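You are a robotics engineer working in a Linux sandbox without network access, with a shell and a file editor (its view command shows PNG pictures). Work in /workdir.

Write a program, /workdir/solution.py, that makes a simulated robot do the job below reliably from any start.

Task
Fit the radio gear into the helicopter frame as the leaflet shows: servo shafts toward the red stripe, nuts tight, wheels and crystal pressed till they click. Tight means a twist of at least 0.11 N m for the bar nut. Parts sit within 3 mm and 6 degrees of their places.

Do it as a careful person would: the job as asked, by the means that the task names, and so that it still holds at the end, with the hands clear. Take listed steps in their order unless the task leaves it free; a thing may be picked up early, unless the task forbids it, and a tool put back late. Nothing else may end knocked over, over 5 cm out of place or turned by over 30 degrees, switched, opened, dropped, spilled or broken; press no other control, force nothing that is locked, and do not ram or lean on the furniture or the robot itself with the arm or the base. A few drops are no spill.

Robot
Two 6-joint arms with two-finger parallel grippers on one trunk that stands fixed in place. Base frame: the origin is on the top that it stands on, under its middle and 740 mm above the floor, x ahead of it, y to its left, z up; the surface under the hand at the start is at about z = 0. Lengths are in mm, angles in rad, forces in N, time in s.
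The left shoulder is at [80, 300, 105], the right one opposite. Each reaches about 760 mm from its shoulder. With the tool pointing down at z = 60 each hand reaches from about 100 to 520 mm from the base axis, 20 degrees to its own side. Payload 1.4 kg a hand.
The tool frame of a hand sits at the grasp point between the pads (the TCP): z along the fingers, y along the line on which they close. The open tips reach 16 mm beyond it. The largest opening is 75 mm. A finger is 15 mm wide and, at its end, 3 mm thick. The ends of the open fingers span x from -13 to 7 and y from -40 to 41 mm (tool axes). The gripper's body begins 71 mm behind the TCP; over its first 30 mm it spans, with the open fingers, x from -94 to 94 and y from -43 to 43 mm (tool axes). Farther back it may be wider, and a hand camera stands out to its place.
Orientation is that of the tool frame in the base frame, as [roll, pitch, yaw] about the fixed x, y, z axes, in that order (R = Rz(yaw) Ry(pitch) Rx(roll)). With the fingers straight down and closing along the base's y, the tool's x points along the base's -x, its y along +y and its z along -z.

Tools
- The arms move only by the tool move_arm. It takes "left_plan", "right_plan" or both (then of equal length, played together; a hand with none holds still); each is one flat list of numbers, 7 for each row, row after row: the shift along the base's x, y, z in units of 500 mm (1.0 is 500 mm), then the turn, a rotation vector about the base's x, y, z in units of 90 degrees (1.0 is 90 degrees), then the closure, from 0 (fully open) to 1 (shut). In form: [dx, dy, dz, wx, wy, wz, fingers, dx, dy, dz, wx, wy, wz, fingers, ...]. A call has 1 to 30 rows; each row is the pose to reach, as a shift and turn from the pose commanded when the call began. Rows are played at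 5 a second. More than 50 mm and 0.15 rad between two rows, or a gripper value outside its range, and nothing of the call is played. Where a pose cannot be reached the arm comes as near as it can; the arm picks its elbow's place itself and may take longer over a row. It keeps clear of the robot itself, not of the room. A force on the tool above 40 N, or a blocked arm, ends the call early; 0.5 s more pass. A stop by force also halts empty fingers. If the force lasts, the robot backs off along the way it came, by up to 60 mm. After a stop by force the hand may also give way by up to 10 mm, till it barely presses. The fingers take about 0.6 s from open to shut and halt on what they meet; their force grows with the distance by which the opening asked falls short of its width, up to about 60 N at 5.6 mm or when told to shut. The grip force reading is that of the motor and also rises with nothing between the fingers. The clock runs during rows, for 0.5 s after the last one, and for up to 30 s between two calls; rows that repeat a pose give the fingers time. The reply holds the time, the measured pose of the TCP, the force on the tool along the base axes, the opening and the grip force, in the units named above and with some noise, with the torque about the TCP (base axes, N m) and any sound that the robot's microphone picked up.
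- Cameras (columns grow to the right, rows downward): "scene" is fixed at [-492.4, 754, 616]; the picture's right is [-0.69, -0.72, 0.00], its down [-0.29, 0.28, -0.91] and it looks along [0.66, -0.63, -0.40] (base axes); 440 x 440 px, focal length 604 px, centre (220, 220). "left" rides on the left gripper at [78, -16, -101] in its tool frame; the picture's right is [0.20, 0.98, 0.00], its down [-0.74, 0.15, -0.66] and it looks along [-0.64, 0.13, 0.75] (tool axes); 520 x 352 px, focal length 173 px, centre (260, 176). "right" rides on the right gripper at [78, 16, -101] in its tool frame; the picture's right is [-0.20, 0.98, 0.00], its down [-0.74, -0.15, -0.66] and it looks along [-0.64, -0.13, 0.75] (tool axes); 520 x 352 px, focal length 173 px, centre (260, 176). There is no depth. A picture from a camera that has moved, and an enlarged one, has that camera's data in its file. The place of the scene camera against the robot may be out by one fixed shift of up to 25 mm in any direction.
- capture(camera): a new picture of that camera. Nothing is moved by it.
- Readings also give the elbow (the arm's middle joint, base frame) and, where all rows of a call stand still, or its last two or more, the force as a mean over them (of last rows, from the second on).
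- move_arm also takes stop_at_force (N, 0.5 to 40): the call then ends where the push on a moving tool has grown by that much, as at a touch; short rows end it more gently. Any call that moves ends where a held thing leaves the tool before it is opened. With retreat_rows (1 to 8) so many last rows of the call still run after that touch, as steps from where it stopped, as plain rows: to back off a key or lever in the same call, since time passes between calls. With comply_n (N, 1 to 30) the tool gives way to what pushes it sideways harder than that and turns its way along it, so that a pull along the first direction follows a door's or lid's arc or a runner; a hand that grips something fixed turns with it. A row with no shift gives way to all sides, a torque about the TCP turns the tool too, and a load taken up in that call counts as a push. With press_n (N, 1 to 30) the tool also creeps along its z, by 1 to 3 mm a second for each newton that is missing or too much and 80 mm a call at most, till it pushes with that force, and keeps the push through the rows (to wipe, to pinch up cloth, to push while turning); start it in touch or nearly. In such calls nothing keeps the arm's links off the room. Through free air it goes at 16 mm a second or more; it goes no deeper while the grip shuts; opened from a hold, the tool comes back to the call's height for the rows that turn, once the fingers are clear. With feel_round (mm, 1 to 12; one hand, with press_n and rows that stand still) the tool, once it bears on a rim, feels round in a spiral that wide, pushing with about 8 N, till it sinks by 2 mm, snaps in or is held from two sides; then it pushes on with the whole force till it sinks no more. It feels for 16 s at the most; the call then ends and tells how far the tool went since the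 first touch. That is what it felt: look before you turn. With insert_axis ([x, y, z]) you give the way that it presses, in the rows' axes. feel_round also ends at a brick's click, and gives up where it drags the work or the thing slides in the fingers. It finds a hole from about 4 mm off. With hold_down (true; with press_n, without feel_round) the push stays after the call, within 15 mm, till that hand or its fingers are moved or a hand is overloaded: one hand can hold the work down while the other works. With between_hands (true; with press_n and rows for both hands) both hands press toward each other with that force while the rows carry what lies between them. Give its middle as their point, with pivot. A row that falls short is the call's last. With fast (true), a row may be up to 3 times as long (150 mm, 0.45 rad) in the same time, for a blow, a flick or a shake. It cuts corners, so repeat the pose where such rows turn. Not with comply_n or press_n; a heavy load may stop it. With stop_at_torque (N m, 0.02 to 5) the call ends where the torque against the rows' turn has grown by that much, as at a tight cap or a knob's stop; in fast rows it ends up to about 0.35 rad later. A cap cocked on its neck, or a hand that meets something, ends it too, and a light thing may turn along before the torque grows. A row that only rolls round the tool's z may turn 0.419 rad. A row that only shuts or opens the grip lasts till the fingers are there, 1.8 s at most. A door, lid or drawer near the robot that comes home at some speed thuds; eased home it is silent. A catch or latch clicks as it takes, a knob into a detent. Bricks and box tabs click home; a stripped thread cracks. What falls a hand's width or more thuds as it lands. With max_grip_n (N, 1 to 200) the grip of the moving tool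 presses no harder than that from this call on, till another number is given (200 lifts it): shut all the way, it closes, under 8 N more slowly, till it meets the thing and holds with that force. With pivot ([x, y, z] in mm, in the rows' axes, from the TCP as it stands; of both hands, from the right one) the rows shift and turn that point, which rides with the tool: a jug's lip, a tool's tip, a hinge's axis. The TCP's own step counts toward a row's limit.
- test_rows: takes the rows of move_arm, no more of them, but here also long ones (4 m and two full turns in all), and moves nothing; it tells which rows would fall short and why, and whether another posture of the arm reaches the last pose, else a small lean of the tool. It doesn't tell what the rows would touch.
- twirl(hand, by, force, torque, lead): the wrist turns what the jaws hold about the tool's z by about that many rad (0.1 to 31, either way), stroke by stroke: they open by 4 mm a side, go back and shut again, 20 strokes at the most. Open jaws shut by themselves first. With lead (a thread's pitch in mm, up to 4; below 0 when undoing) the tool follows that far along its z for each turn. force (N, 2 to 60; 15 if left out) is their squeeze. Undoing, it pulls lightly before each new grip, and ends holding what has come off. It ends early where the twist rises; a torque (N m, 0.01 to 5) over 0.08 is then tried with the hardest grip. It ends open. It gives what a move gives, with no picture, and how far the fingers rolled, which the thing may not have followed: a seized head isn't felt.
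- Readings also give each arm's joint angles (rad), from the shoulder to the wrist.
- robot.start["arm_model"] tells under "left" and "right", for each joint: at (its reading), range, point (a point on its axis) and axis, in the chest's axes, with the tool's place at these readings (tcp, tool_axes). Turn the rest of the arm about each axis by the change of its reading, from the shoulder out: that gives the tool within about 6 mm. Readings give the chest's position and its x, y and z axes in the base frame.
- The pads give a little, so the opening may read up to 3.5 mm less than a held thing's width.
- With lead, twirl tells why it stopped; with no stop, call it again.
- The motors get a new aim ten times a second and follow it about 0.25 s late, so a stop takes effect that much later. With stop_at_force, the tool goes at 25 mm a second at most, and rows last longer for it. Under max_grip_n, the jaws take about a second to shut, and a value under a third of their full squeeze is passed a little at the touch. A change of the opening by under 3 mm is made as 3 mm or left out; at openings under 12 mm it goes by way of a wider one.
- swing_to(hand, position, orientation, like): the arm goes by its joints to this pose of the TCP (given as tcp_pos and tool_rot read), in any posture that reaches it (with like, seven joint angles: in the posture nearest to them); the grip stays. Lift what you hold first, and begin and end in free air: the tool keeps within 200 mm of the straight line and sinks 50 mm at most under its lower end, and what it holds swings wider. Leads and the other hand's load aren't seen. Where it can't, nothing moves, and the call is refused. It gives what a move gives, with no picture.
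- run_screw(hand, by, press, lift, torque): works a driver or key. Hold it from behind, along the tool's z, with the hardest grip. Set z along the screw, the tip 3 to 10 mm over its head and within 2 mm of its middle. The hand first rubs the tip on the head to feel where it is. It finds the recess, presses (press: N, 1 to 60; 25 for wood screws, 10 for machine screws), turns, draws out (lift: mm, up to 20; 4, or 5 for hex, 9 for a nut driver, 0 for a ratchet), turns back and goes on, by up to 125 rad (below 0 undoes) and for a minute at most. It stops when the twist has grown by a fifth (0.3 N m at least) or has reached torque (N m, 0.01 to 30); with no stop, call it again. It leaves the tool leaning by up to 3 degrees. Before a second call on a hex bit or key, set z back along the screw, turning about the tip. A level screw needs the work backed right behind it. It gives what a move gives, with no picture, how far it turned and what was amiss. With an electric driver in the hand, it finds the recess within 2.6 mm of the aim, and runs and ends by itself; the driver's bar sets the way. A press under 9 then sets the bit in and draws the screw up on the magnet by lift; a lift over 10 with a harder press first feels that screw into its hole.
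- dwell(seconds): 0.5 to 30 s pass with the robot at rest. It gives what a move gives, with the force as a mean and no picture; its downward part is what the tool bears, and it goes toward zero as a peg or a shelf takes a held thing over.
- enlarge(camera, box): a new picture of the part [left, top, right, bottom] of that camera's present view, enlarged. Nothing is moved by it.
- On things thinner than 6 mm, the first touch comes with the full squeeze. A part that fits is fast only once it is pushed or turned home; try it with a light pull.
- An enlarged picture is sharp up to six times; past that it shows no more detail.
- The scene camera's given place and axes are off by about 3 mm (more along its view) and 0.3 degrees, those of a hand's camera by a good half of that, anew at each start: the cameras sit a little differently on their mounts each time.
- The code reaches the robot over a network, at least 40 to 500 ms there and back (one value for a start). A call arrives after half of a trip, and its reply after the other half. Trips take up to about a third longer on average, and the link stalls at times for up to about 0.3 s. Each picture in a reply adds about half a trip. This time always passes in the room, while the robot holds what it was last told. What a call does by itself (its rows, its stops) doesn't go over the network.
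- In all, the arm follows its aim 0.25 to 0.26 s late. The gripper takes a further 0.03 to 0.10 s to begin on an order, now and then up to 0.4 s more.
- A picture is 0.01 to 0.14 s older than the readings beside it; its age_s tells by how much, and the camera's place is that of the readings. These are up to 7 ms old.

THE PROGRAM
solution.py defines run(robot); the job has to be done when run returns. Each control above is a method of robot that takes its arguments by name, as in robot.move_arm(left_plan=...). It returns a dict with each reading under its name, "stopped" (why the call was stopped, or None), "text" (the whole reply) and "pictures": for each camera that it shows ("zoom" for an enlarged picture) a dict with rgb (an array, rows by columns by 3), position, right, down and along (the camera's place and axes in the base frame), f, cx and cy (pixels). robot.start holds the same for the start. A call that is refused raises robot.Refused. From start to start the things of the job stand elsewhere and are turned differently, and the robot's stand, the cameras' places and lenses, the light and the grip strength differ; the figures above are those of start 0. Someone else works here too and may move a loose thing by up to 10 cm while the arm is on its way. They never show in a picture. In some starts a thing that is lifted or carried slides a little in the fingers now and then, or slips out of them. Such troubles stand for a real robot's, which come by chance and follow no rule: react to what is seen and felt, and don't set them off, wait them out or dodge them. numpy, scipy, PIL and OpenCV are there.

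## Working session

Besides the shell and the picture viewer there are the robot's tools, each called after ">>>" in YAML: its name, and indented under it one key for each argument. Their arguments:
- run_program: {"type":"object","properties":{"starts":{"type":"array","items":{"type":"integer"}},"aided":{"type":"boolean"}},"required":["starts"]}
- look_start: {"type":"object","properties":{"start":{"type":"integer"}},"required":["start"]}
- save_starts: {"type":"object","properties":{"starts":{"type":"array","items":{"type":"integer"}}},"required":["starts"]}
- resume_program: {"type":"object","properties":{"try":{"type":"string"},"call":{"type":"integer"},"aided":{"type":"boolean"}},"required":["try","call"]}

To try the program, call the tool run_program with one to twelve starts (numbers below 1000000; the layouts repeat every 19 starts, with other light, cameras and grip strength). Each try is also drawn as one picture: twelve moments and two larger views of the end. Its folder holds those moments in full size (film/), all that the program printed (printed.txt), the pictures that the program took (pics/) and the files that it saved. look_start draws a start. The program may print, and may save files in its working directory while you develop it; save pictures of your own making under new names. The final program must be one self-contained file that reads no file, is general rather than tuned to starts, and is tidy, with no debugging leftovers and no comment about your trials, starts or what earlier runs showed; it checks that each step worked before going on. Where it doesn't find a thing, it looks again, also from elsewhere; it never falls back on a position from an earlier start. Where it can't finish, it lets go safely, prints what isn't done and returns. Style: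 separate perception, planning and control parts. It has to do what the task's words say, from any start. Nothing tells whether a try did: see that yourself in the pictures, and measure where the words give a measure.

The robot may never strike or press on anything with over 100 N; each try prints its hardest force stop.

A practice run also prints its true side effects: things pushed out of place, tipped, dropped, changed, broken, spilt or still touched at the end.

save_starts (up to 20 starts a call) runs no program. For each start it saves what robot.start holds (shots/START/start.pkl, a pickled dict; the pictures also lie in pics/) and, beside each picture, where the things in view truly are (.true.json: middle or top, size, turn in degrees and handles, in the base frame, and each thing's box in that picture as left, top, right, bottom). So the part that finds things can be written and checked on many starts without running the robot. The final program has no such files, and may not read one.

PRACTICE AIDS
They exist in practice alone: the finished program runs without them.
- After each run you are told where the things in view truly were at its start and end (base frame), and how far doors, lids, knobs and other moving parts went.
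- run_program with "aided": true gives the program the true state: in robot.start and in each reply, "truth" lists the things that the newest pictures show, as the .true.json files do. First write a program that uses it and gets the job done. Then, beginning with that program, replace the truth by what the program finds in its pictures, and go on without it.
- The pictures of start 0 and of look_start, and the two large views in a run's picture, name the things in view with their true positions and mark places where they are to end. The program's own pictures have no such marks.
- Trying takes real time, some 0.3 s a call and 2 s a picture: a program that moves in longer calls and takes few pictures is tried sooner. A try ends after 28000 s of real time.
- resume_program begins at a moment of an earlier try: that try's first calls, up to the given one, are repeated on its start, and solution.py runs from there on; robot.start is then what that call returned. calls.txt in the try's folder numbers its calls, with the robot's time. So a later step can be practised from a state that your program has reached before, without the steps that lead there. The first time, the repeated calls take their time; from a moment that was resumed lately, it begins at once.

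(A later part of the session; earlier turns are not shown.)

```bash
cd /workdir; cat src/j_look.py src/k_handle.py
```

```text
# ======================================================================================
# The job: looking round
# ======================================================================================

TILES = ([0, 0, 268, 181], [252, 0, 520, 181])
SEARCH_POINTS = BENCH[8::14, 16::14].reshape(-1, 3) + MAT_TOP * Z


def resting_posture(hand):
    heading = turn(25 * DEG * side(hand) * Z) @ turn(-35 * DEG * Y) @ DOWN
    return joints_for(hand, pose([255, 395 * side(hand), 220], heading))


class Surveyor:
    """Moves the arms through free air and keeps the scene up to date with their cameras."""

    def __init__(self, robot):
        self.arms = {hand: Arm(robot, hand) for hand in HANDS}
        self.scene = None
        self.lost = []
        self.misgauged = 0
        self.reach = max(arm.tool[0, 3] for arm in self.arms.values()) + 85

    def space(self, arm, without=None):
        idle = self.arms[other(arm.hand)]
        resting = idle.calibration.tool(resting_posture(idle.hand))[:3, 3]
        if self.scene is None:
            unknown = Shape([block(2000, 2000, (0, Scene.LEVELS[-1]), "wood"),
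                             block((self.reach, 1000), 2000, (0, 500), "wood")])
            relief = Relief([Body(shape, arm.calibration.base) for shape in (unknown, TRUNK)])
            return Space(relief, relief.heights, resting)
        return Space(self.scene.relief(without or arm.held), self.scene.clutter(), resting)

    def travel(self, arm, joints, opening=None):
        """Bring an arm to a posture by a clear way, with the other arm at rest."""
        self.rest(self.arms[other(arm.hand)])
        self.cross(arm, joints, opening)

    def rest(self, arm):
        if np.abs(arm.joints - resting_posture(arm.hand)).max() > 0.25:
            self.cross(arm, resting_posture(arm.hand))

    def busy_arm(self):
        return max(self.arms.values(), key=lambda arm: norm(arm.joints - resting_posture(arm.hand)))

    def cross(self, arm, joints, opening=None):
        widest = max(arm.opening, opening or 0)
        arm.local_error[:] = 0
        arm.follow(plan_path(arm.calibration, self.space(arm), arm.joints, joints, widest, arm.load), opening=opening)

    def view(self, arm, box=None):
        return self.placed(arm.picture(box), arm)

    def placed(self, view, arm):
        """An arm's view, with its camera and the robot's bodies put where they are now believed to be."""
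        idle = self.arms[other(arm.hand)]
        view.camera = arm.camera
        view.blockers = [arm.fingers, *arm.bodies()[:3], *idle.bodies(), Body(HAND_BODY, idle.tool), idle.fingers,
                         Body(TRUNK, arm.calibration.base)]
        if arm.held:
            arm.held.pose = arm.tool @ arm.grip
        return view

    def close_view(self, arm, point, radius):
        across = COMPASS @ swing(Z, point - arm.camera[:3, 3]).T
        return self.view(arm, arm.box_round(point + radius * across))

    def viewpoint(self, arm, targets, distances, elevations, cost):
        """Go to the best posture for a look at one of the targets; cost rates the choices."""
        choices = Viewpoints(arm.calibration, targets, distances, elevations)
        if not len(choices.joints):
            return False
        effort = np.abs(choices.joints - arm.joints).max(1) / 3 + strain(choices.joints)
        bodies = [b for b in self.scene.bodies() if norm(carry(b.pose, b.shape.middle) - targets).min() > 15] if self.scene else []
        joints = choices.best(effort + cost(choices), self.space(arm), FULL_OPENING, arm.load, bodies)
        if joints is not None:
            self.travel(arm, joints, FULL_OPENING)
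        return joints is not None

    def begin(self):
        """Raise the hands, find the frame, gauge both arms on it and take stock of the bench."""
        for arm in self.arms.values():
            arm.calibration.base = pose(-400 * X)
            raised = nudged(arm.tool, np.array([-50, 0, 80, 0, -25 * DEG, 0]))
            arm.follow(np.linspace(arm.joints, arm.calibration.joints(raised), 5))
        for arm in self.arms.values():
            self.cross(arm, resting_posture(arm.hand))
            arm.anchor()
        for arm in self.arms.values():
            self.find_frame(arm)
            self.gauge(arm)
        self.search(np.full(len(SEARCH_POINTS), 2.0), lambda: False, 10)

    def find_frame(self, arm):
        """Look ahead for the frame and put the arm's base in the frame's axes."""
        calibration = arm.calibration
        for attempt in range(8):
            ahead = carry(calibration.base, [380, 130 * (attempt % 3 - 1) * (attempt > 0) + 60, 30])
            self.viewpoint(arm, FRAME.middle if self.scene else ahead, (260, 380), (45, 70), lambda choices: 0)
            wide = self.view(arm)
            arm.mat_colour = wide.mat_colour = mat_colour_in(wide.rgb[:wide.size[1] // 2])
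            spread = [35, 35, 0] if self.scene else [130, 320, 0]
            centre = np.zeros(3) if self.scene else carry(calibration.base, [420, 50, 0])
            guesses = pose(centre + RANDOM.uniform(-1, 1, (700, 3)) * spread, turn(RANDOM.normal(0, 0.2, (700, 1)) * Z))
            rough = find_frame([wide], guesses, np.array([25, 25, 8]), np.array([0.05, 0.05, 0.15]))
            near = self.view(arm, arm.box_round(carry(rough.pose, FRAME.corners * 1.15)))
            fit = find_frame([near], np.tile(rough.pose, (100, 1, 1)), np.full(3, 12), np.full(3, 0.05))
            if fit.support > 0.72 and fit.count > 250:
                self.enter_world(arm, fit)
                return
        raise Setback("the helicopter frame was not found")

    def enter_world(self, arm, fit):
        camera = arm.camera
        level = pose(fit.pose[:3, 3] * [1, 1, 0], turn(turn_of(fit.pose) * Z))
        arm.calibration.base = inverse(level) @ arm.calibration.base
        arm.calibration.add_frame(arm.read, arm.aim - arm.read, camera, fit)
        if self.scene is None:
            base = self.arms[other(arm.hand)].calibration.base = arm.calibration.base
            self.scene = Scene([Body(TRUNK, base)] + [each.bodies()[0] for each in self.arms.values()])

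    def gauge(self, arm, wanted=5):
        """Calibrate an arm by looking at the frame and its own fingers in unlike postures."""
        calibration = arm.calibration

        def sameness(choices):
            seen = np.array([joints for joints, *_ in calibration.sightings])
            return -2 * norm((choices.joints[:, None] - seen) * [1, 1.5, 1, 1.5, 1.5, 0.7]).min(1)

        for _ in range(2 * wanted):
            self.viewpoint(arm, [[0, y, DECK + 5] for y in (-70, 0, 70)], (170, 260), (52, 75), sameness)
            view = self.view(arm, arm.box_round(FRAME.corners))
            doubt = 1 / len(calibration.sightings)
            fit = fit_frame([view], np.eye(4), [], 3, stiffness(8, 0.04))
            if fit.support < 0.8:
                fit = find_frame([view], np.tile(np.eye(4), (150, 1, 1)), np.full(3, 25 * doubt), np.full(3, 0.08 * doubt))
            if fit.support > 0.72 and fit.count > 250:
                calibration.add_frame(arm.read, arm.aim - arm.read, view.camera, fit)
            if len(calibration.finger_fits) < 3:
                self.gauge_fingers(arm)
            if len(calibration.sightings) >= wanted:
                return self.gauge_colour(arm)
        raise Setback(f"the {arm.hand} arm could not be calibrated")

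    def gauge_fingers(self, arm):
        tips = finger_points(round(arm.opening))
        view = arm.picture(arm.box_round(carry(arm.tool, tips[tips[:, 2] > -30] * 1.1)))
        view.camera = arm.calibration.mount
        fit = fit_edges(hand_shape(arm.opening), np.eye(4), [view], [], stiffness(1.5, 0.003), 1.5, pivot=view.eye)
        if fit.support > 0.6:
            arm.calibration.add_fingers(inverse(fit.pose) @ view.camera, fit.information)

    def gauge_colour(self, arm):
        view = self.view(arm)
        pixels = np.mgrid[2:view.size[0]:6, 2:view.size[1]:6].reshape(2, -1).T
        on_mat = cast(self.scene.fixtures + view.blockers, view.eye, view.eye + view.rays(pixels))[1] == MATERIAL["mat"]
        if on_mat.sum() > 50:
            arm.mat_colour = np.median(colour_features(cv2.blur(view.rgb, (5, 5))[tuple(pixels[on_mat].T[::-1])]), 0)

    def search(self, interest, done, looks):
        """Scan the bench, the most interesting points first, till done() or nothing is left."""
        interest = interest * (self.scene.ground.under(SEARCH_POINTS) < 100)
        for _ in range(looks):
            wanted = np.maximum(interest, 0) ** 2
            shares = {hand: wanted * (self.nearer_hand(SEARCH_POINTS) == hand) for hand in HANDS}
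            busy = self.busy_arm().hand
            arm = self.arms[max(HANDS, key=lambda hand: shares[hand].sum() * (3 if hand == busy else 1))]
            if done() or wanted.sum() < 4:
                return
            share = shares[arm.hand]
            targets = SEARCH_POINTS[RANDOM.choice(len(share), 100, p=share / share.sum())]

            def missed(choices):
                seen = in_plain_view(choices.cameras, SEARCH_POINTS) @ wanted
                return -4 * seen / (seen.max() + 1e-9)

            if self.viewpoint(arm, targets, (230, 340), (50, 72), missed):
                view = self.scan(arm)
                tops = SEARCH_POINTS + self.scene.ground.under(SEARCH_POINTS)[:, None] * Z
                free = cast(self.scene.fixtures + view.blockers, view.eye, tops)[0] > 1
                interest = interest - free * in_plain_view(view.camera, SEARCH_POINTS)

    def lose(self, part):
        self.scene.parts = self.scene.others(part)
        self.lost.append(part)

    def seek(self, kind, near=None):
        """Search for one more part of a kind: round a point, or else everywhere."""
        known = self.scene.of_kind(kind)

        def found():
            return any(part not in known for part in self.scene.of_kind(kind))

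        if near is None:
            self.search(np.full(len(SEARCH_POINTS), 2.0), found, 12)
        else:
            self.search(4 * np.exp(-(norm((SEARCH_POINTS - near)[:, :2]) / 130) ** 2), found, 5)

    def nearer_hand(self, points):
        away = [norm(points - carry(self.arms[hand].calibration.base, shoulder(hand))) for hand in HANDS]
        return np.array(HANDS)[np.argmin(away, 0)]

    def scan(self, arm):
        """Forget the loose parts that are gone from the camera's view, and take in new ones."""
        scene = self.scene
        for box in TILES:
            view = self.view(arm, box)
            finder = scene.finder([view])
            gone = [part for part in scene.others(arm.held) if part.seat is None and finder.evidence[0].lacks(part)]
            if gone:
                scene.parts = [part for part in scene.parts if part not in gone]
                finder = scene.finder([view])
            evidence, known = finder.evidence[0], len(scene.parts)
            for kind in scene.missing():
                for _, spot in sorted(evidence.spots(kind, scene.ground), key=lambda s: -s[0])[:3 * kind.count + 1]:
                    if kind in scene.missing() and cast(scene.parts[known:], view.eye, spot[None])[2][0] < 0:
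                        self.examine(arm, kind, spot, finder)
            scene.carve(Evidence(view, scene.bodies()) if len(scene.parts) > known else evidence)
        return view

    def examine(self, arm, kind, spot, finder):
        """Look closely at a spot if a part may be there, and add the part if it is."""
        sight = finder.views[0].eye - spot
        spot = finder.glimpse(kind, spot) if norm(sight) < 480 and unit(sight)[2] > 0.55 else None
        if spot is None:
            return
        view = self.close_view(arm, spot, 1.3 * kind.shape.radius + 8)
        sighting = self.scene.finder([view]).locate(kind, spot)
        if sighting and sighting.sure:
            self.scene.parts.append(Part(kind.shape, sighting.pose, kind))


# ======================================================================================
# The job: taking hold of parts and setting them down
# ======================================================================================

GRIP_FORCE = 30.0
ENTRY_HOVER = 16.0


def on_frame(part):
    return ((part.middle > FRAME.low + 14 * Z) & (part.middle < FRAME.high + 100 * Z)).all()


class Handler(Surveyor):
    """Takes parts in a grasp that suits their seat, watches that they stay held, and sets them in."""

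    def surroundings(self, part):
        """Each hand's calibration, and its room for working on a part."""
        return ({hand: arm.calibration for hand, arm in self.arms.items()},
                {hand: self.space(arm, part) for hand, arm in self.arms.items()})

    def plan(self, part, seat, shunned):
        return TransferPlanner(part, *self.surroundings(part), shunned).plan(seat.pose, seat.depth + ENTRY_HOVER)

    def replan(self, arm, seat):
        """A carry for the part as it really sits in the fingers."""
        grasp = Grasp(inverse(arm.grip), carry(inverse(arm.grip), PAD), arm.opening, arm.opening, 0.0)
        planner = TransferPlanner(arm.held, *self.surroundings(arm.held))
        transfer = planner.plan(shifted(seat.pose, 2 * Z), seat.depth + ENTRY_HOVER, arm.hand, grasp)
        if transfer is None:
            raise Setback("the part cannot be set down as it is held")
        transfer.end = shifted(transfer.end, -2 * Z * transfer.final)
        return transfer

    def deliver(self, part, seat, transfer):
        """Carry a part to its seat, or to where it can be taken anew."""
        arm = self.arms[transfer.hand]
        self.pick(arm, part, transfer)
        for moved in range(4):
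            if part.kind.difference(arm.grip, inverse(transfer.grasp.tool)) > 4:
                transfer = self.replan(arm, seat)
            elif moved:
                break
            above = shifted(transfer.end, (seat.depth + ENTRY_HOVER if transfer.final else HOVER) * Z)
            self.travel(arm, arm.posture_for(above @ inverse(arm.grip)))
            arm.anchor()
            self.check_grip(arm)
        if transfer.final:
            self.insert(arm, seat, transfer.end)
        else:
            self.set_down(arm, transfer.end)

    def check_part(self, arm, part, views=()):
        """Look closely at a loose part from where the arm is; gives the view, or None if it is not there."""
        view = self.close_view(arm, part.middle, 1.15 * part.shape.radius + 8)
        sighting = self.scene.finder([*views, view], part).locate(part.kind, part.middle, part.pose)
        if not (sighting and (sighting.sure or sighting.likely and part.kind.difference(sighting.pose, part.pose) < 6)):
            return None
        part.pose = part.kind.nearest(sighting.pose, part.pose)
        return view

    def pick(self, arm, part, transfer):
        grasp, space = transfer.grasp, self.space(arm, part)
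        part.pose = transfer.start
        opening = min(((grasp.span + extra) for extra in (22, 15, 9)),
                      key=lambda o: space.crowding(part.pose @ grasp.tool, o) - 0.03 * o + (o > FULL_OPENING))
        self.travel(arm, arm.posture_for(hovering(part.pose @ grasp.tool)), max(opening, 50))
        arm.anchor()
        if on_frame(part):
            self.post_watcher(arm, part, carry(part.pose, grasp.contact) + 5 * Z)
        if not (self.measure(part).support > 0.6 if on_frame(part) else self.check_part(arm, part)):
            self.lose(part)
            raise Setback("the part is gone")
        tool = part.pose @ grasp.tool
        if part.kind.difference(part.pose, transfer.start) > 10 or np.isinf(space.crowding(hovering(tool, 2), grasp.span + 6)):
            raise Setback("the part is not where it was")
        arm.set_opening(opening)
        arm.reach(hovering(tool), tolerance(3, 10, 3, 3))
        arm.reach(tool, tolerance(1.5, 1.2, 1.5, 2), tries=3)
        arm.relax(0, max_grip_n=GRIP_FORCE)
        arm.set_opening(0)
        if not -4 < arm.opening - grasp.width < 4:
            raise Setback("the fingers missed the part")
        arm.held, arm.grip = part, grasp.closed_on(inverse(arm.tool) @ part.pose)
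        arm.straight(hovering(arm.tool))
        self.check_grip(arm)

    def doubt_about(self, part, arm=None):
        """The prior for measuring a part; the fingers tell more of a small part's tilt than pictures do."""
        if arm is None or part.shape.radius > 20:
            return stiffness(1.5, 0.05 if part.shape is not NUT else 0.01)
        return stiffness(1.5, [0.003, 0.02 if part.shape is not NUT else 0.004, 0.003], arm.tool)

    def check_grip(self, arm):
        """See how the held part sits in the fingers."""
        part = arm.held
        view = self.close_view(arm, carry(arm.tool @ arm.grip, part.shape.middle), part.shape.radius + 8)
        prior = stiffness([1.5, 0.3, 1.5], [0.01, 0.06 if part.shape is not NUT else 0.01, 0.01], arm.tool)
        fit = track(part, [view], self.scene.bodies(part), prior, arm.tool)
        if arm.opening < 2 or fit.support < 0.5:
            raise Setback("the part is not properly held")
        arm.grip = part.kind.nearest(inverse(arm.tool) @ fit.pose, arm.grip)

    def post_watcher(self, arm, part, point):
        """Bring the other arm's camera to where it sees a point, for a second view of a part."""
        watcher = self.arms[other(arm.hand)]
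        bodies = [*self.scene.bodies(part), Body(HAND_BODY, arm.tool), *arm.bodies()]
        path = way_to_watch(watcher.calibration, watcher.joints, self.space(watcher, part), point,
                            arm.camera[:3, 3], arm_balls(arm.calibration, arm.joints), bodies)
        if path is None:
            raise Setback("there is no place to watch from")
        watcher.follow(path, opening=FULL_OPENING)
        watcher.anchor()

    def gauged_view(self, arm, point, radius):
        """A close view in which the frame tells just where the arm is, and whether it did tell."""
        view = self.close_view(arm, point, radius)
        for slack in (1.5, 4):
            fit = fit_edges(FRAME, np.eye(4), [view], self.scene.bodies()[1:], stiffness(slack / 1.5, slack / 500), slack, pivot=point)
            if fit.support > 0.58 + slack / 30 and fit.count > 60:
                arm.local_error += arm.posture_for(inverse(fit.pose) @ arm.tool) - arm.joints
                return view, True
        return view, False

    def measure(self, part, arms=None, prior=None):
        """Measure a part's pose on or over the frame, with both cameras unless others are named."""
        arms = arms or list(self.arms.values())
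        holder = next((arm for arm in arms if arm.held is part), None)
        if holder:
            part.pose = holder.tool @ holder.grip
        views, gauged = zip(*(self.gauged_view(arm, part.pose[:3, 3], max(55, part.shape.radius + 8)) for arm in arms))
        self.misgauged = 0 if any(gauged) else self.misgauged + 1
        if self.misgauged > 1:
            raise Setback("the frame is not where it was")
        views = [self.placed(view, arm) for arm, view in zip(arms, views)]
        prior = self.doubt_about(part, holder) if prior is None else prior
        fit = track(part, views, self.scene.bodies(part), prior, holder and holder.tool)
        part.pose = part.kind.nearest(fit.pose, part.pose)
        if holder:
            holder.grip = inverse(holder.tool) @ part.pose
        return fit

    def align(self, arm, entry, allowed, gap=4.0):
        """Bring the held part over a pose, so that a stroke of the shoulder takes it there; gives that stroke."""
        for attempt in range(16):
            if self.measure(arm.held).support < 0.45:
                raise Setback("the part is out of sight")
            goal, point = entry @ inverse(arm.grip), arm.grip[:3, 3]
            height = -arm.miss(goal, point)[2]
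            there = arm.calibration.tool(arm.joints + arm.shoulder_turn(height))
            miss = step_between(there @ pose(point), goal @ pose(point))
            fine = np.abs(miss) < allowed * max(1, attempt / 7)
            if fine.all() and height < 2 * gap:
                return height
            if fine[2:].all() and norm(miss[:2]) < 1.5 and 0.8 < height < 2 * gap:
                arm.creep(miss[:3], point)
            else:
                arm.glide(arm.posture_for(goal) - arm.shoulder_turn(gap))
                arm.anchor()
        raise Setback("the part could not be lined up")

    def insert(self, arm, seat, end):
        """Line the held part up, slide it home, press it if it is to click, and let go."""
        part, entry = arm.held, shifted(end, seat.depth * Z)
        self.post_watcher(arm, part, entry[:3, 3])
        for _ in range(4):
            height = self.align(arm, entry, seat.allowed)
            arm.clicked = False
            arm.stroke(height + 5)
            self.measure(part)
            if part.pose[2, 3] < entry[2, 3] - 1.6:
                break
            arm.stroke(-5)
            arm.anchor()
        else:
            raise Setback("the part does not go in")
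        rest = part.pose[2, 3] - end[2, 3] - seat.proud
        if rest > 1:
            arm.straight(shifted(end, seat.proud * Z) @ inverse(arm.grip), 3, comply_n=30)
        if part.kind.clicks:
            arm.press(arm.grip[:3, 3])
        part.fast = arm.clicked
        self.release(arm)
        if self.measure(part).support < 0.5:
            self.lose(part)

    def set_down(self, arm, station):
        part, goal = arm.held, station @ inverse(arm.grip)
        arm.reach(shifted(goal, 5 * Z), tolerance(4, 2.5, 1.5, 5))
        arm.stroke(2 - arm.miss(goal, PAD)[2])
        arm.grip = inverse(arm.tool) @ self.scene.relief(part).settle(part.shape, arm.tool @ arm.grip)
        self.release(arm)
        arm.relax(max(arm.opening, 50))
        if not self.check_part(arm, part):
            self.lose(part)

    def release(self, arm, extra=10):
        arm.held.pose = arm.tool @ arm.grip
        arm.held = None
        arm.relax(arm.opening + extra)
        arm.straight(hovering(arm.tool))
```

```bash
cd /workdir; cat src/l_job.py dev/wrap.py dev/m6.py dev/sh.py dev/eng.py dev/ed.py
```

```text
# ======================================================================================
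# The job: the leaflet's steps
# ======================================================================================

ATTEMPTS = 12
TIGHT = 0.24  # N m beyond the joints' friction; the task asks for 0.11
NUT_OPENING = 30.0
FINGER_CORNER = np.array([5, 0, 16.0])


class Fitter(Handler):
    """Fills the seats one by one, makes each part fast and checks it."""

    def work(self):
        self.begin()
        for _ in range(len(SEATS) + 6):
            if not self.open_seats():
                return
            seat = self.open_seats()[0]
            self.install(seat)
            if all(later.kind is not seat.kind for later in self.open_seats()):
                self.review(seat.kind)

    def open_seats(self):
        filled = [part.seat for part in self.scene.parts] if self.scene else []
        return [seat for seat in SEATS if seat not in filled]

    def loose(self, kind):
        return [part for part in self.scene.of_kind(kind) if part.seat is None]

    def install(self, seat):
        shunned, troubled = [], False
        for _ in range(ATTEMPTS):
            try:
                if troubled:
                    self.recover()
                troubled = False
                self.find_lost(seat)
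                if not self.occupant(seat):
                    self.supply(seat, shunned)
                part = self.occupant(seat)
                if part and self.secure(part, seat):
                    part.seat = seat
                    return
            except Setback:
                troubled = True
        raise Setback(f"a {seat.kind.name} could not be fitted")

    def occupant(self, seat):
        return next((part for part in self.loose(seat.kind) if seat.holds(part.pose, seat.proud)), None)

    def supply(self, seat, shunned):
        """Make the best carry toward a seat; a part that lies on the frame goes first."""
        parts = self.loose(seat.kind)
        parts = [part for part in parts if on_frame(part)] or parts
        options = [(part, self.plan(part, seat, shunned)) for part in parts]
        options = [option for option in options if option[1]]
        if not options:
            return self.seek(seat.kind)
        part, transfer = min(options, key=lambda option: option[1].cost)
        shunned.append((transfer.hand, transfer.start @ transfer.grasp.tool))
        self.deliver(part, seat, transfer)

    def recover(self):
        """After a setback: get the hands empty and up, and find the frame anew if it has moved."""
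        for arm in self.arms.values():
            arm.anchor()
            if arm.held:
                self.unload(arm)
            if self.space(arm).headroom(arm.tool, arm.opening) < 40:
                arm.relax(arm.opening + 10)
                arm.straight(hovering(arm.tool, 40))
        if self.misgauged > 1:
            self.misgauged = 0
            for arm in self.arms.values():
                arm.calibration.sightings.clear()
                self.find_frame(arm)
                self.gauge(arm)

    def unload(self, arm):
        """Put aside what a hand still holds, or note that it has slipped out."""
        part = arm.held
        arm.set_opening(0)
        part.pose = arm.tool @ arm.grip
        if arm.opening > 3:
            arm.straight(shifted(arm.tool, np.clip(20 - self.space(arm).headroom(arm.tool, arm.opening, arm.load), 1, 40) * Z), 5)
            station = TransferPlanner(part, *self.surroundings(part)).anywhere(arm.hand, arm.grip, arm.opening)
            if station is not None:
                self.travel(arm, arm.posture_for(shifted(station, HOVER * Z) @ inverse(arm.grip)))
                return self.set_down(arm, station)
            self.set_down(arm, self.scene.relief(part).settle(part.shape, part.pose))
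        else:
            arm.held = None
            self.lose(part)

    def find_lost(self, seat):
        """Look for parts that have slipped or been moved: in the seat, and round where they were."""
        while self.lost:
            part = self.lost.pop()
            last = part.middle
            if norm((last - seat.pose[:3, 3])[:2]) < 15:
                part.pose = shifted(seat.pose, seat.proud * Z)
                if self.inspect(part).support > 0.7 and seat.holds(part.pose, seat.proud):
                    self.scene.parts.append(part)
                    continue
            self.seek(part.kind, last)

    def inspect(self, part, prior=None):
        """Go and measure a part on the frame with one camera."""
        arm = self.busy_arm()
        top = part.middle * [1, 1, 0] + carry(part.pose, part.shape.corners)[:, 2].max() * Z
        if not self.viewpoint(arm, top, (170, 240), (42, 62), lambda choices: 0):
            raise Setback("there is no place to look from")
        return self.measure(part, [arm], prior)

    def review(self, kind):
        """Before the next step, see that what is not yet held down is still in its place."""
        names = {"servo": ["servo"], "bar": ["bar"], "crystal": list(POCKETS)}.get(kind.name, [])
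        for part in [part for part in self.scene.parts if part.kind.name in names]:
            seat, before = part.seat, part.pose
            for _ in range(3):
                part.pose = before
                seen = self.inspect(part).support > 0.55
                if seen and seat.holds(part.pose):
                    break
            else:
                part.seat = None
                if not seen:
                    self.lose(part)

    def secure(self, part, seat):
        """Make a part that sits in its place fast; gives whether it is."""
        if part.shape is NUT:
            self.screw_down(part, seat)
        elif part.kind.clicks and not part.fast:
            self.push_home(part)
        else:
            return seat.holds(part.pose)
        self.inspect(part, stiffness([0.2, 0.2, 2], 0.01))
        return part.fast and seat.holds(part.pose)

    def take_stance(self, part, point, pinch, opening, least_lean=0):
        """Bring a hand over a point of a part; gives the arm and the run of poses that it has there."""
        hand, tools = stances(*self.surroundings(part), point, pinch, opening, least_lean)
        if len(tools) < 2:
            raise Setback("there is no room for the hand")
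        arm = self.arms[hand]
        self.travel(arm, arm.posture_for(tools[len(tools) // 2]) - 0.06 * SHOULDER_JOINT, NUT_OPENING)
        arm.anchor()
        self.gauged_view(arm, point, 55)
        return arm, tools

    def push_home(self, part):
        """Press on a part's top with the shut fingers."""
        arm, tools = self.take_stance(part, carry(part.pose, part.shape.high * Z), FINGER_CORNER, 0, 10)
        tool = tools[len(tools) // 2]
        arm.set_opening(0)
        arm.reach(shifted(tool, 4 * Z), tolerance(1.2, 2, 3, 10), FINGER_CORNER)
        arm.clicked = False
        arm.stroke(1 - arm.miss(tool, FINGER_CORNER)[2])
        arm.press(FINGER_CORNER)
        part.fast = True
        arm.straight(hovering(arm.tool))
        arm.set_opening(FULL_OPENING)

    def screw_down(self, nut, seat):
        """Run a nut down its stud in a light grip, then tighten it in a hard one."""
        axis = seat.pose[:3, 3]
        arm, tools = self.take_stance(nut, axis + 7 * Z, PAD, NUT_OPENING)
        middle = len(tools) // 2
        lead = THREAD_PITCH * norm(step_between(tools[0], tools[1])[3:]) * (len(tools) - 1) / (2 * np.pi)
        height = max(nut.pose[2, 3] - axis[2], 0)
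        arm.reach(shifted(tools[middle], height * Z), tolerance(2, 1.5, 2, 5))
        arm.sweep(shifted(tools[middle::-1], height * Z))
        friction = np.array([twist for _, twist in self.felt_turn(arm, shifted(tools, height * Z), axis)])
        friction = np.polyval(np.polyfit(range(len(friction)), friction, 2), range(len(friction)))
        reached = len(tools) - 1
        for height in np.arange(height, -2.5, -lead):
            stroke = shifted(tools, max(height, 0) * Z)
            arm.sweep(stroke[reached::-1])
            arm.anchor()
            arm.reach(stroke[0], tolerance(3, 2.2, 2, 5), tries=2)
            arm.relax(0, max_grip_n=14 if height > 0.8 + lead else 60)
            if height > 0.8 + lead:
                arm.sweep(stroke, push=1.0)
            else:
                for (reached, twist), idle in zip(self.felt_turn(arm, stroke, axis), friction):
                    nut.fast = twist - idle > TIGHT
                    if nut.fast:
                        break
            arm.relax(NUT_OPENING)
            arm.anchor()
            nut.pose = shifted(seat.pose, max(height - lead, 0) * Z)
            if nut.fast:
                break
        arm.follow(np.array([arm.joints, arm.joints - 0.08 * SHOULDER_JOINT]), 10)

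    def felt_turn(self, arm, tools, axis):
        """Turn a little at a time; yields how far the turn has got and the twist that is read there."""
        for index in range(2, len(tools), 2):
            arm.sweep(tools[index - 2:index + 1])
            first = arm.twist(axis)
            arm.wait()
            yield index, (first + arm.twist(axis)) / 2

    def stand_back(self):
        """Let go of anything held and bring both hands clear."""
        for step in (self.recover, *(partial(self.rest, arm) for arm in self.arms.values())):
            try:
                step()
            except Setback as setback:
                print(f"While standing back: {setback}.")


def run(robot):
    fitter = Fitter(robot)
    try:
        fitter.work()
    except Setback as setback:
        print(f"Stopped: {setback}.")
    fitter.stand_back()
    names = [seat.kind.name for seat in fitter.open_seats()]
    print("Not fitted: " + ", ".join(names) + "." if names else "All parts are fitted.")

# ---------------- dev harness ----------------
import pickle,time,traceback,io
np.set_printoptions(precision=2,suppress=True,linewidth=200)
_NAMED={n:v for n,v in list(globals().items()) if isinstance(v,Shape)};_NAMED.update({'K'+n:k for n,k in KINDS.items()});_NAMED.update({'L%d'%i:k for i,k in enumerate(LIMBS)})
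_NAMED.update({'S%d'%i:k for i,k in enumerate(SEATS)})
_IDS={id(v):n for n,v in _NAMED.items()};_PIC={}
class Rob:
    def __init__(s,r): s._r=r;s.n=0;s.t=0;s.start=r.start;s.Refused=r.Refused
    def __getattr__(s,name):
        def call(**k):
            s.n+=1;r=getattr(s._r,name)(**k);s.t=r.get('time_s',s.t)
            for c,p in r.get('pictures',{}).items():
                p['rgb']=np.ascontiguousarray(p['rgb'],np.uint8);os.makedirs('d',exist_ok=True);f=_PIC[p['rgb'][::40,::40].tobytes()]=os.getcwd()+'/d/%04d.png'%s.n;cv2.imwrite(f,p['rgb'][...,::-1],[cv2.IMWRITE_PNG_COMPRESSION,1])
            extra=[l for l in r.get('text','').split('\n') if l and not l.startswith(('time_s','left_','right_','chest','left joints','right joints'))] if 'time_s' in r else []
            if extra: log('  >',name,' | '.join(extra)[:400])
            return r
        return call
class Pk(pickle.Pickler):
    def persistent_id(s,o):
        if isinstance(o,Rob): return ('rob',)
        if isinstance(o,(Shape,Kind,Seat)) and id(o) in _IDS: return ('n',_IDS[id(o)])
        if isinstance(o,np.ndarray) and o.dtype==np.uint8 and o.ndim==3 and o[::40,::40].tobytes() in _PIC: return ('pic',_PIC[o[::40,::40].tobytes()])
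class Up(pickle.Unpickler):
    def persistent_load(s,p): return ROB if p[0]=='rob' else _NAMED[p[1]] if p[0]=='n' else np.ascontiguousarray(cv2.imread(p[1])[...,::-1])
    def find_class(s,m,n): return globals()[n] if n in globals() and not m.startswith(('numpy','scipy','builtins')) else super().find_class(m,n)
def _mk(n): return object.__new__(globals().get(n,Grasp))
import sys,types
_m=types.ModuleType('devmod');_m._mk=_mk;_mk.__module__='devmod';sys.modules['devmod']=_m
def _red(s,o):
    if type(o).__name__ in globals() and globals()[type(o).__name__] is type(o) and hasattr(o,'__dict__') and not isinstance(o,(Rotation,Exception)):
        return _mk,(type(o).__name__,),{k:v for k,v in vars(o).items() if k not in ('pyramid','binned')}
    return NotImplemented
Pk.reducer_override=_red
ROB=None;_LOG=None
def dump(name,o):
    if ROB is None: return
    os.makedirs('d',exist_ok=True);Pk(open('d/%04d_%s.pkl'%(ROB.n,name),'wb')).dump(o)
def undump(path): return Up(open(path,'rb')).load()
def log(*a):
    if _LOG: print('[%d %.0fs c%.0f]'%(ROB.n,ROB.t,time.process_time()),*[round(float(x),2) if isinstance(x,(float,np.floating)) else x for x in a],file=_LOG,flush=True)
def spy(cls,name,after):
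    f=getattr(cls,name) if cls else globals()[name]
    def g(*a,**k):
        r=f(*a,**k);after(r,*a,**k);return r
    setattr(cls,name,g) if cls else globals().__setitem__(name,g)
def pp(T,shape=None): return '(%.1f %.1f %.1f y%.1f t%.1f)'%(*(carry(T,shape.middle) if shape else T[:3,3]),np.arctan2(T[1,0],T[0,0])/DEG,angle_between(T[:3,2],Z)/DEG)
def mm(s): return s*[1,1,1,57.3,57.3,57.3]
def _loc(r,F,kind,near,*a,**k):
    log('locate',kind.name,len(F.views),r and (pp(r.pose,kind.shape)+' sup %.2f agr %.2f sh %.2f m %.2f %s'%(r.support,r.agreement,r.shown,r.merit,r.sure)));dump('loc_'+kind.name,(F.views,F.bodies,kind,near,r))
spy(Finder,'locate',_loc)
spy(None,'find_frame',lambda r,v,*a:(log('find_frame',pp(r.pose),r.support,r.count),dump('ff',(v,r))))
spy(Calibration,'add_frame',lambda r,c,q,l,cam,f:log('add_frame',c.hand,pp(f.pose),f.support,f.count,'res',mm(c.mismatch()[1][-1])))
def harness(main):
    def run(robot):
        global ROB,_LOG
        ROB=Rob(robot);_LOG=open('log.txt','w')
        try: main(ROB)
        except Exception: log(traceback.format_exc());print(traceback.format_exc()[-300:])
        log('end')
    return run
_glide=Arm.glide
def _g(s,target,*a,**k):
    q=s.joints;_glide(s,target,*a,**k);e=s.joints-target
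    log('   glide',s.hand[0],np.rint((target-q)*1e3).astype(int),'err',(e*1e3).round(1),(s.tool-s.calibration.tool(target))[:3,3].round(1));GL.append((s.hand,q,target,e))
GL=[];Arm.glide=_g
def tp(T): return '(%.0f %.0f %.0f h%.0f l%.0f)'%(*T[:3,3],np.arctan2(-T[0,1],T[1,1])/DEG,np.arcsin(-T[2,0])/DEG)
spy(TransferPlanner,'plan',lambda r,P,*a:log('plan',P.kind.name,r and (r.hand,r.final,round(r.cost,2),r.grasp.contact.tolist(),r.grasp.width,tp(r.start@r.grasp.tool),tp(r.end@r.grasp.tool),pp(r.end))))
_fp=fit_part
def _cg(f):
    def g(S,arm,*a,**k):
        g0=arm.grip;f(S,arm,*a,**k);log('grip',arm.held.kind.name,'w %.1f'%arm.opening,mm(step_between(g0@pose(arm.held.shape.middle),arm.held.kind.nearest(arm.grip,g0)@pose(arm.held.shape.middle))).round(1))
    return g
Handler.check_grip=_cg(Handler.check_grip)
def _tr(r,part,views,others,prior,tool=None):
    log('    track',part.kind.name,len(views),pp(r.pose),r.support,r.count,'moved',part.kind.difference(r.pose,part.pose));dump('sight_'+part.kind.name,(views,others,part.kind,(part.pose,prior,tool),r))
spy(None,'track',_tr)
def _fe(r,shape,*a,pivot=None,**k):
    if shape is FRAME and pivot is not None: log('    gauge',mm(step_between(pose(pivot),r.pose@pose(pivot))),r.support,r.count)
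spy(None,'fit_edges',_fe)
def _sb(s,*a): Exception.__init__(s,*a);log('SETBACK',*a,[f.name for f in traceback.extract_stack()[-5:-1]])
Setback.__init__=_sb
def before(cls,name,pre):
    f=getattr(cls,name)
    def g(*a,**k):
        pre(*a,**k);return f(*a,**k)
    setattr(cls,name,g)
before(Arm,'creep',lambda a,s,p:log('   creep',s))
spy(Arm,'stroke',lambda r,a,d:state(a,'  stroke %.1f'%d))
spy(Arm,'twist',lambda r,a,p:log('    twist',r))
spy(Arm,'press',lambda r,a,p:log('pressed',a.clicked))
spy(Handler,'align',lambda r,*a:log('aligned',r))
spy(Fitter,'install',lambda r,S,seat:(log('INSTALLED',seat.kind.name,[pp(p.pose) for p in S.scene.parts if p.seat is seat]),dump('state',S)))
spy(Fitter,'begin',lambda r,S:(log('BEGUN missing',[k.name for k in S.scene.missing()]),dump('state',S)))
spy(None,'stances',lambda r,*a:log('stance',r[0],len(r[1]),len(r[1]) and tp(r[1][0])))
for _n in 'recover unload seek review push_home screw_down set_down lose release inspect'.split(): before(Fitter,_n,lambda S,*a,_n=_n,**k:log('*',_n))
def resume(path):
    S=undump(path);ROB.n=int(os.path.basename(path)[:4])
    r=ROB.dwell(seconds=0.5)
    for arm in S.arms.values():
        arm.clicked=False;arm.note(r)
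        for k in ('trim','local_error'): vars(arm).setdefault(k,np.zeros(6))
    return S
def state(arm,tag=''): log(tag,tp(arm.tool),'F',arm.reading('wrist_force'),'M',arm.reading('moment'),'w',arm.opening,arm.reading('finger_force'),'lag',np.rint(1e3*(arm.aim-arm.read)))
run=harness(run)
from eng import *
def show(views,others,kind,P,k=3,size=420):
    out=[]
    for v in views:
        u=v.project(carry(P,kind.shape.corners))[0];c=(u.min(0)+u.max(0))/2;k=size/(np.ptp(u,0).max()*1.25+10)
        M=np.array([[-k,0,size/2+k*c[0]],[0,-k,size/2+k*c[1]]]);im=cv2.warpAffine(v.rgb,M,(size,size),flags=cv2.INTER_CUBIC);im=(255*(im/255)**.7).astype(np.uint8)
        e=outline(Body(kind.shape,P),v,others)
        if len(e.points)>3:
          f,w,s,_=measure_edges(e,P,v,.2)
          for p,st in zip(v.project(carry(P,e.points))[0],s): cv2.circle(im,np.rint((M@np.r_[p,1])*16).astype(int),20,(0,255,0) if st>.3 else (255,0,0),-1,cv2.LINE_AA,4)
        out.append(im)
    return out
if __name__=='__main__':
    ims=[]
    for a in sys.argv[1:]:
        r,n=a.split(':');f=[f for f in glob.glob(f'/workdir/runs/{r}*/d/{int(n):04d}_*.pkl') if 'sight' in f or 'loc' in f][0];D=undump(f)
        ims+=show(D[0],D[1],D[2],D[-1].pose,size=330)
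    tile(ims,4)
import glob
for f in sorted(glob.glob('/workdir/src/*.py')): exec(compile(open(f).read(),f,'exec'))
exec(open("/workdir/dev/wrap.py").read())
from ds import load,tile,plot
import pickle,time,sys
np.set_printoptions(precision=2,suppress=True,linewidth=180)
def draw(view,bodies,others=(),im=None,col=(0,255,0),k=1):
    im=cv2.resize(view.rgb,None,fx=k,fy=k,interpolation=cv2.INTER_CUBIC) if im is None else im
    for b in bodies:
        e=outline(b,view,[o for o in list(others)+list(bodies) if o is not b]);u=view.project(carry(b.pose,e.points))[0]
        for p,a,c in zip(u,e.inner,e.outer): cv2.circle(im,np.rint(((p+.5)*k-.5)*16).astype(int),14,col if a!=c else (255,0,255),-1,cv2.LINE_AA,4)
    return im
def cam_pose(c): return pose(c['position'],Rotation.from_matrix(np.c_[c['right'],c['down'],c['along']]).as_matrix())
def read_tool(r,h): return pose(r[h+'_tcp_pos'],Rotation.from_euler('xyz',r[h+'_tool_rot']).as_matrix())
def ed(f,*pairs):
    p='/workdir/'+(f if '/' in f else 'src/'+f+'.py');s=open(p).read()
    for pr in pairs:
        if len(pr)==2:
            assert s.count(pr[0])==1,(f,s.count(pr[0]),pr[0]);s=s.replace(*pr)
        else:
            a=s.index(pr[0]);b=s.index(pr[1],a+1) if pr[1] else len(s);s=s[:a]+pr[2]+s[b:]
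    open(p,'w').write(s)
```

```bash
cd /workdir; pkill -f mem.log; ./st 028; df -h /workdir | tail -1; du -sh runs; ls runs/028_start194 | head; ls runs/028_start194/film | head -3
```

```text
190 L0 3310s cpu90  [] SER SER SER SER BAR BAR lose <436 is gone> seek NUT NUT WHE WHE WHE <1120 could not be lined up> set_down <1206 stopped in row 4 (right hand): t> set_down lose WHE REC <1353 is not where it was> GYR BAT set_down lose seek <1461 the fingers missed> <1474 the fingers missed> <1487 the fingers missed> <1500 the fingers missed> <1513 the fingers missed> <1526 the fingers missed> <1539 the fingers missed> <1552 the fingers missed> <1561 stopped in row 16 (left hand): t> <1570 stopped in row 16 (left hand): t> <1580 stopped in row 15 (left hand): t> <1580 a crystal could not be fitted>
191 L1 3743s cpu119  [] SER SER set_down SER seek seek seek SER BAR BAR NUT set_down NUT WHE WHE WHE <1153 is out of sight> set_down <1246 could not be lined up> set_down <1339 could not be lined up> set_down <1432 could not be lined up> set_down <1525 could not be lined up> set_down <1617 could not be lined up> set_down <1714 could not be lined up> set_down WHE REC GYR <1912 the frame is not where it was> set_down <1953 the helicopter frame was not fou> BAT <2004 the place is out of reach> set_down CRY lose seek set_down GYR
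192 L2 768s cpu80  [gyro, nut] SER SER set_down SER lose <271 is gone> seek seek <326 the fingers missed> lose <334 is gone> seek <364 the fingers missed> lose <372 is gone> seek <395 the fingers missed> <408 the fingers missed> lose <416 is gone> seek <439 the fingers missed> <452 the fingers missed> lose <460 is gone> <460 a servo could not be fitted>
193 L3 3330s cpu85  [] SER set_down SER set_down SER set_down SER BAR BAR NUT <686 the fingers missed> <700 stopped in row 1 (left hand): th> NUT WHE WHE WHE push_home WHE REC GYR BAT seek seek seek seek seek seek seek seek seek seek seek seek <1805 a crystal could not be fitted>
194 L4 3240s cpu102  [servo] SER SER seek set_down SER set_down <290 slip> lose seek <305 is not where it was> <317 the fingers missed> set_down <339 stopped in row 1 (left hand): th> <341 it found no way there; nothing m> <345 stopped in row 2 (left hand): th> lose <354 is gone> seek SER BAR <448 is not where it was> <457 is not where it was> <465 is not where it was> BAR NUT NUT WHE WHE <1118 is out of sight> set_down WHE <1193 is not properly held> set_down <1254 is out of sight> set_down <1346 could not be lined up> set_down <1438 could not be lined up> set_down <1530 could not be lined up> set_down <1623 could not be lined up> set_down <1646 is not properly held> set_down <1737 could not be lined up> set_down <1830 could not be lined up> set_down <1923 could not be lined up> set_down <2016 could not be lined up> set_down <2108 could not be lined up> <2108 a wheel could not be fitted> set_down
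195 L5 764s cpu82  [gyro] SER SER set_down SER lose <225 is gone> seek seek seek seek seek seek seek seek seek <563 stopped in row 8 (left hand): th> seek <612 the fingers missed> lose <620 is gone> <620 a servo could not be fitted>
196 L6 1748s cpu80  [] SER SER SER SER BAR BAR NUT seek seek seek seek seek seek seek seek seek seek seek seek <1111 a nut could not be fitted>
197 L7 4191s cpu142  [] SER SER SER set_down SER BAR <399 stopped in row 12 (left hand): t> <414 the fingers missed> set_down BAR NUT NUT WHE WHE WHE <1173 could not be lined up> set_down <1266 could not be lined up> set_down <1407 could not be lined up> set_down <1499 could not be lined up> set_down <1591 could not be lined up> set_down <1683 could not be lined up> set_down <1776 could not be lined up> set_down <1906 does not go in> set_down <1999 could not be lined up> set_down WHE REC GYR BAT seek seek seek seek seek seek seek seek seek seek seek seek <2646 a crystal could not be fitted>
/dev/vda        252G  6.8G   75G   9% /
5.3G	runs
calls.txt
d
film
film.png
log.txt
pics
printed.txt
solution.py
00_0s.png
01_79s.png
02_133s.png
```

```bash
cd /workdir; ./lg 028_start194 | awk -F'[[ ]' '$2>=1010 && $2<=1120' | cut -c1-150 | head -120
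```

```text
[1010 1657s] > swing_to stops so far: 2, the hardest at 59 N
[1011 1658s] > move_arm stops so far: 2, the hardest at 59 N
[1012 1659s] > move_arm stops so far: 2, the hardest at 59 N
[1012 1659s] twist 0.3
[1013 1660s] > dwell stops so far: 2, the hardest at 59 N
[1013 1660s] twist 0.33
[1014 1662s] > move_arm stops so far: 2, the hardest at 59 N
[1015 1663s] > swing_to stops so far: 2, the hardest at 59 N
[1016 1664s] > move_arm stops so far: 2, the hardest at 59 N
[1016 1664s] * inspect
[1017 1666s] > move_arm stops so far: 2, the hardest at 59 N
[1018 1666s] gauge [ 0.93 1.35 0.46 -0.13 0.12 0.02] 0.82 199
[1018 1666s] track nut 1 (-27.5 -60.1 70.9 y0.0 t0.7) 0.83 100 moved 0.75
[1018 1666s] INSTALLED nut ['(-27.5 -60.1 70.9 y-0.0 t0.7)']
[1018 1666s] * review
[1018 1666s] plan wheel ('left', True, (0.33), [0.0, 0.0, 6.0], 23, '(-216 -17 29 h-163 l-7)', '(9 1 82 h75 l-7)', '(9.1 0.0 65.5 y75.0 t0.0)')
[1018 1666s] plan wheel ('left', True, (0.52), [0.0, 0.0, 6.0], 23, '(-129 -181 29 h-167 l-7)', '(9 1 82 h75 l-7)', '(9.1 0.0 65.5 y75.0 t0.0)')
[1018 1666s] plan wheel ('left', True, (1.86), [0.0, 0.0, 7.5], 23, '(-120 -264 29 h-43 l30)', '(4 0 83 h-0 l30)', '(9.1 0.0 65.5 y0.0 t0.0)')
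[1018 1666s] plan wheel ('left', True, (0.33), [0.0, 0.0, 6.0], 23, '(-176 -92 29 h-131 l-7)', '(9 1 82 h75 l-7)', '(9.1 0.0 65.5 y75.0 t0.0)')
[1019 1672s] > move_arm stops so far: 2, the hardest at 59 N
[1020 1673s] > swing_to stops so far: 2, the hardest at 59 N
[1021 1673s] locate wheel 1 (-173.3 -93.0 16.5 y-131.4 t0.0) sup 0.91 agr 0.89 sh 1.00 m 2.07 True
[1022 1674s] > move_arm stops so far: 2, the hardest at 59 N
[1023 1678s] > move_arm stops so far: 2, the hardest at 59 N
[1023 1678s] glide l [ -1 65 75 -112 -13 5] err [-1.7 -2.4 -2.1 5.5 1.3 -0.2] [-0.9 0.1 1.4]
[1024 1682s] > move_arm stops so far: 2, the hardest at 59 N
[1024 1682s] glide l [ 2 2 2 -6 -1 0] err [-0.5 -2.8 -0.9 5.7 0.2 -0.2] [-0.5 0.7 1.4]
[1025 1685s] > move_arm stops so far: 2, the hardest at 59 N
[1025 1685s] glide l [ 1 3 1 -6 0 0] err [-0.1 -1.6 -4.3 7.1 2.2 0.2] [-0.5 0.1 1.6]
[1026 1687s] > move_arm stops so far: 2, the hardest at 59 N
[1027 1688s] > move_arm stops so far: 2, the hardest at 59 N
[1028 1689s] > move_arm stops so far: 2, the hardest at 59 N
[1029 1689s] track wheel 1 (-173.6 -92.6 45.2 y-147.0 t0.7) 0.9 128 moved 1.18
[1029 1689s] grip wheel w 22.0 [-0.1 0.1 -1. 0.3 -0.8 0. ]
[1030 1696s] > move_arm stops so far: 2, the hardest at 59 N
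[1031 1697s] > move_arm stops so far: 2, the hardest at 59 N
[1032 1698s] > swing_to stops so far: 2, the hardest at 59 N
[1033 1698s] track wheel 1 (8.6 0.1 86.6 y59.3 t1.2) 0.8 128 moved 0.31
[1033 1698s] grip wheel w 22.0 [ 0. -0. -0. 0.3 1.2 0. ]
[1034 1702s] > move_arm stops so far: 2, the hardest at 59 N
[1035 1703s] > swing_to stops so far: 2, the hardest at 59 N
[1036 1703s] gauge [-0.41 -0.07 -0.15 0.32 0.18 0.1 ] 0.75 132
[1037 1703s] gauge [ 0.43 0.08 0.09 -0.1 0.16 0.04] 0.86 246
[1037 1703s] track wheel 2 (8.1 -0.2 87.4 y59.8 t1.7) 0.69 213 moved 1.15
[1038 1706s] > move_arm stops so far: 2, the hardest at 59 N
[1038 1706s] glide l [-11 5 38 -42 -28 -11] err [ 0.9 2.3 -2. 4.2 -1.2 1.9] [-0.3 0.7 -0.5]
[1039 1707s] > swing_to stops so far: 2, the hardest at 59 N
[1040 1707s] gauge [ 0.84 -0.65 -0.08 0.11 0.07 -0.06] 0.76 137
[1041 1707s] gauge [ 0.17 -0.03 0.21 0.05 0.1 -0.07] 0.92 211
[1041 1707s] track wheel 2 (9.7 0.5 73.9 y60.0 t0.6) 0.75 214 moved 0.39
[1041 1707s] creep [-0.33 -0.64 0. ]
[1042 1708s] > swing_to stops so far: 2, the hardest at 59 N
[1043 1722s] > dwell stops so far: 2, the hardest at 59 N
[1044 1722s] > swing_to stops so far: 2, the hardest at 59 N
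[1045 1722s] gauge [ 0.09 -0.24 0.1 0.05 0.04 -0.01] 0.77 135
[1046 1722s] gauge [-0.05 0.02 -0.07 0.01 0.06 -0.04] 0.91 211
[1046 1722s] track wheel 2 (9.2 0.0 74.1 y59.9 t0.8) 0.72 214 moved 0.1
[1046 1722s] aligned 4.11
[1047 1724s] > move_arm stops so far: 2, the hardest at 59 N
[1047 1724s] stroke 9.1 (9 3 83 h75 l-6) F [-2.6 0.9 1.3] M [0. 0.02 0. ] w 22.0 26.5 lag [-1. 23. -2. -1. 0. -3.]
[1048 1724s] gauge [-0.11 -0.02 0.13 -0.01 0.05 -0.03] 0.76 140
[1049 1724s] gauge [ 0.05 0.16 -0.27 0.02 0.09 0. ] 0.9 207
[1049 1724s] track wheel 2 (8.5 0.3 66.8 y60.0 t0.2) 0.78 208 moved 0.17
[1050 1726s] > move_arm stops so far: 2, the hardest at 59 N
[1051 1728s] > move_arm stops so far: 2, the hardest at 59 N
[1052 1730s] > move_arm heard: snap | stops so far: 2, the hardest at 59 N
[1053 1732s] > move_arm stops so far: 2, the hardest at 59 N
[1054 1733s] > move_arm stops so far: 2, the hardest at 59 N
[1054 1733s] pressed True
[1054 1733s] * release
[1055 1735s] > move_arm stops so far: 2, the hardest at 59 N
[1056 1736s] > move_arm stops so far: 2, the hardest at 59 N
[1057 1736s] gauge [ 0.32 0.19 -0.3 0.01 -0.06 0.07] 0.78 140
[1058 1736s] gauge [-0.03 -0.9 0.05 0.03 -0.1 -0.03] 0.82 268
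[1058 1736s] track wheel 2 (8.4 0.3 65.9 y89.2 t1.4) 0.8 308 moved 2.23
[1058 1736s] INSTALLED wheel ['(8.4 0.3 65.9 y74.8 t1.4)']
[1058 1736s] plan wheel ('left', True, (1.06), [0.0, 0.0, 7.5], 23, '(-218 -16 30 h-13 l22)', '(5 -38 83 h-30 l22)', '(9.1 -40.0 65.5 y-30.0 t0.0)')
[1058 1736s] plan wheel ('left', True, (1.06), [0.0, 0.0, 7.5], 23, '(-129 -177 30 h-62 l22)', '(5 -38 83 h-30 l22)', '(9.1 -40.0 65.5 y-30.0 t0.0)')
[1058 1736s] plan wheel ('left', True, (1.86), [0.0, 0.0, 7.5], 23, '(-120 -264 29 h-43 l30)', '(8 -35 83 h-75 l30)', '(9.1 -40.0 65.5 y-75.0 t0.0)')
[1059 1740s] > move_arm stops so far: 2, the hardest at 59 N
[1060 1744s] > move_arm stops so far: 2, the hardest at 59 N
[1061 1745s] > swing_to stops so far: 2, the hardest at 59 N
[1062 1745s] locate wheel 1 (-214.9 -16.6 16.6 y38.9 t0.0) sup 0.77 agr 0.70 sh 1.00 m 1.41 True
[1063 1747s] > move_arm stops so far: 2, the hardest at 59 N
[1064 1751s] > move_arm stops so far: 2, the hardest at 59 N
[1064 1751s] glide l [ -2 33 100 -137 -2 -4] err [-2.3 2.6 -5.9 12.9 -4.8 -3.5] [-0.5 1.1 0.6]
[1065 1752s] > move_arm stops so far: 2, the hardest at 59 N
[1066 1753s] > move_arm stops so far: 2, the hardest at 59 N
[1067 1755s] > move_arm stops so far: 2, the hardest at 59 N
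[1068 1755s] track wheel 1 (-212.7 -12.5 43.1 y-2.6 t1.5) 0.87 131 moved 1.76
[1068 1755s] grip wheel w 22.0 [-1.5 0.2 -0.5 -0.1 0.6 0. ]
[1069 1758s] > move_arm stops so far: 2, the hardest at 59 N
[1070 1758s] > swing_to stops so far: 2, the hardest at 59 N
[1071 1758s] track wheel 1 (7.9 -41.1 85.7 y-19.2 t0.2) 0.8 133 moved 0.18
[1071 1758s] grip wheel w 22.0 [-0.1 0. 0.1 -0.1 0.2 0. ]
[1072 1763s] > move_arm stops so far: 2, the hardest at 59 N
[1073 1764s] > swing_to stops so far: 2, the hardest at 59 N
[1074 1764s] gauge [-0.43 -0.01 -1.84 0.03 -0.11 -0.09] 0.87 238
[1075 1764s] gauge [-1.01 -0.56 0.34 -0.1 0.03 -0.18] 0.81 132
[1075 1764s] track wheel 2 (8.0 -40.3 85.9 y-18.8 t0.9) 0.62 194 moved 1.05
[1076 1769s] > move_arm stops so far: 2, the hardest at 59 N
[1076 1769s] glide l [ 2 -23 87 -90 2 6] err [ 0. 1.7 -0.8 2.7 -1.3 -1.1] [-0.3 0.4 -0.6]
[1077 1770s] > swing_to stops so far: 2, the hardest at 59 N
[1078 1770s] gauge [-0.07 0.23 -0.17 0.02 -0.03 -0. ] 0.85 201
[1079 1770s] gauge [ 0.96 1.34 -0.01 -0.02 0.28 0.11] 0.77 86
[1079 1770s] track wheel 2 (7.3 -40.0 74.7 y-18.9 t0.4) 0.74 188 moved 1.93
[1080 1774s] > move_arm stops so far: 2, the hardest at 59 N
[1080 1774s] glide l [ 4 5 -4 -3 6 5] err [ 0.6 -3.6 -4.7 2.3 -1.6 -0.1] [0.8 0. 2.9]
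[1081 1774s] > swing_to stops so far: 2, the hardest at 59 N
[1082 1774s] gauge [ 0.01 -0.09 0. -0.02 -0.02 -0.01] 0.85 199
[1083 1774s] gauge [-0.11 -0.71 -0.12 0.1 0.1 -0.08] 0.74 85
[1083 1774s] track wheel 2 (10.5 -39.4 77.2 y-18.8 t0.9) 0.74 187 moved 0.08
[1083 1774s] creep [-1.06 -0.95 0.05]
[1084 1776s] > swing_to stops so far: 2, the hardest at 59 N
[1085 1795s] > dwell stops so far: 2, the hardest at 59 N
[1086 1796s] > swing_to stops so far: 2, the hardest at 59 N
[1087 1796s] gauge [ 0.23 -0.07 -0.13 0.02 -0.03 -0. ] 0.83 202
[1088 1796s] gauge [ 0.05 0.07 0.04 0.06 0.12 -0.06] 0.72 85
[1088 1796s] track wheel 2 (9.9 -39.9 77.4 y-18.9 t1.1) 0.72 188 moved 0.07
[1088 1796s] aligned 7.44
```

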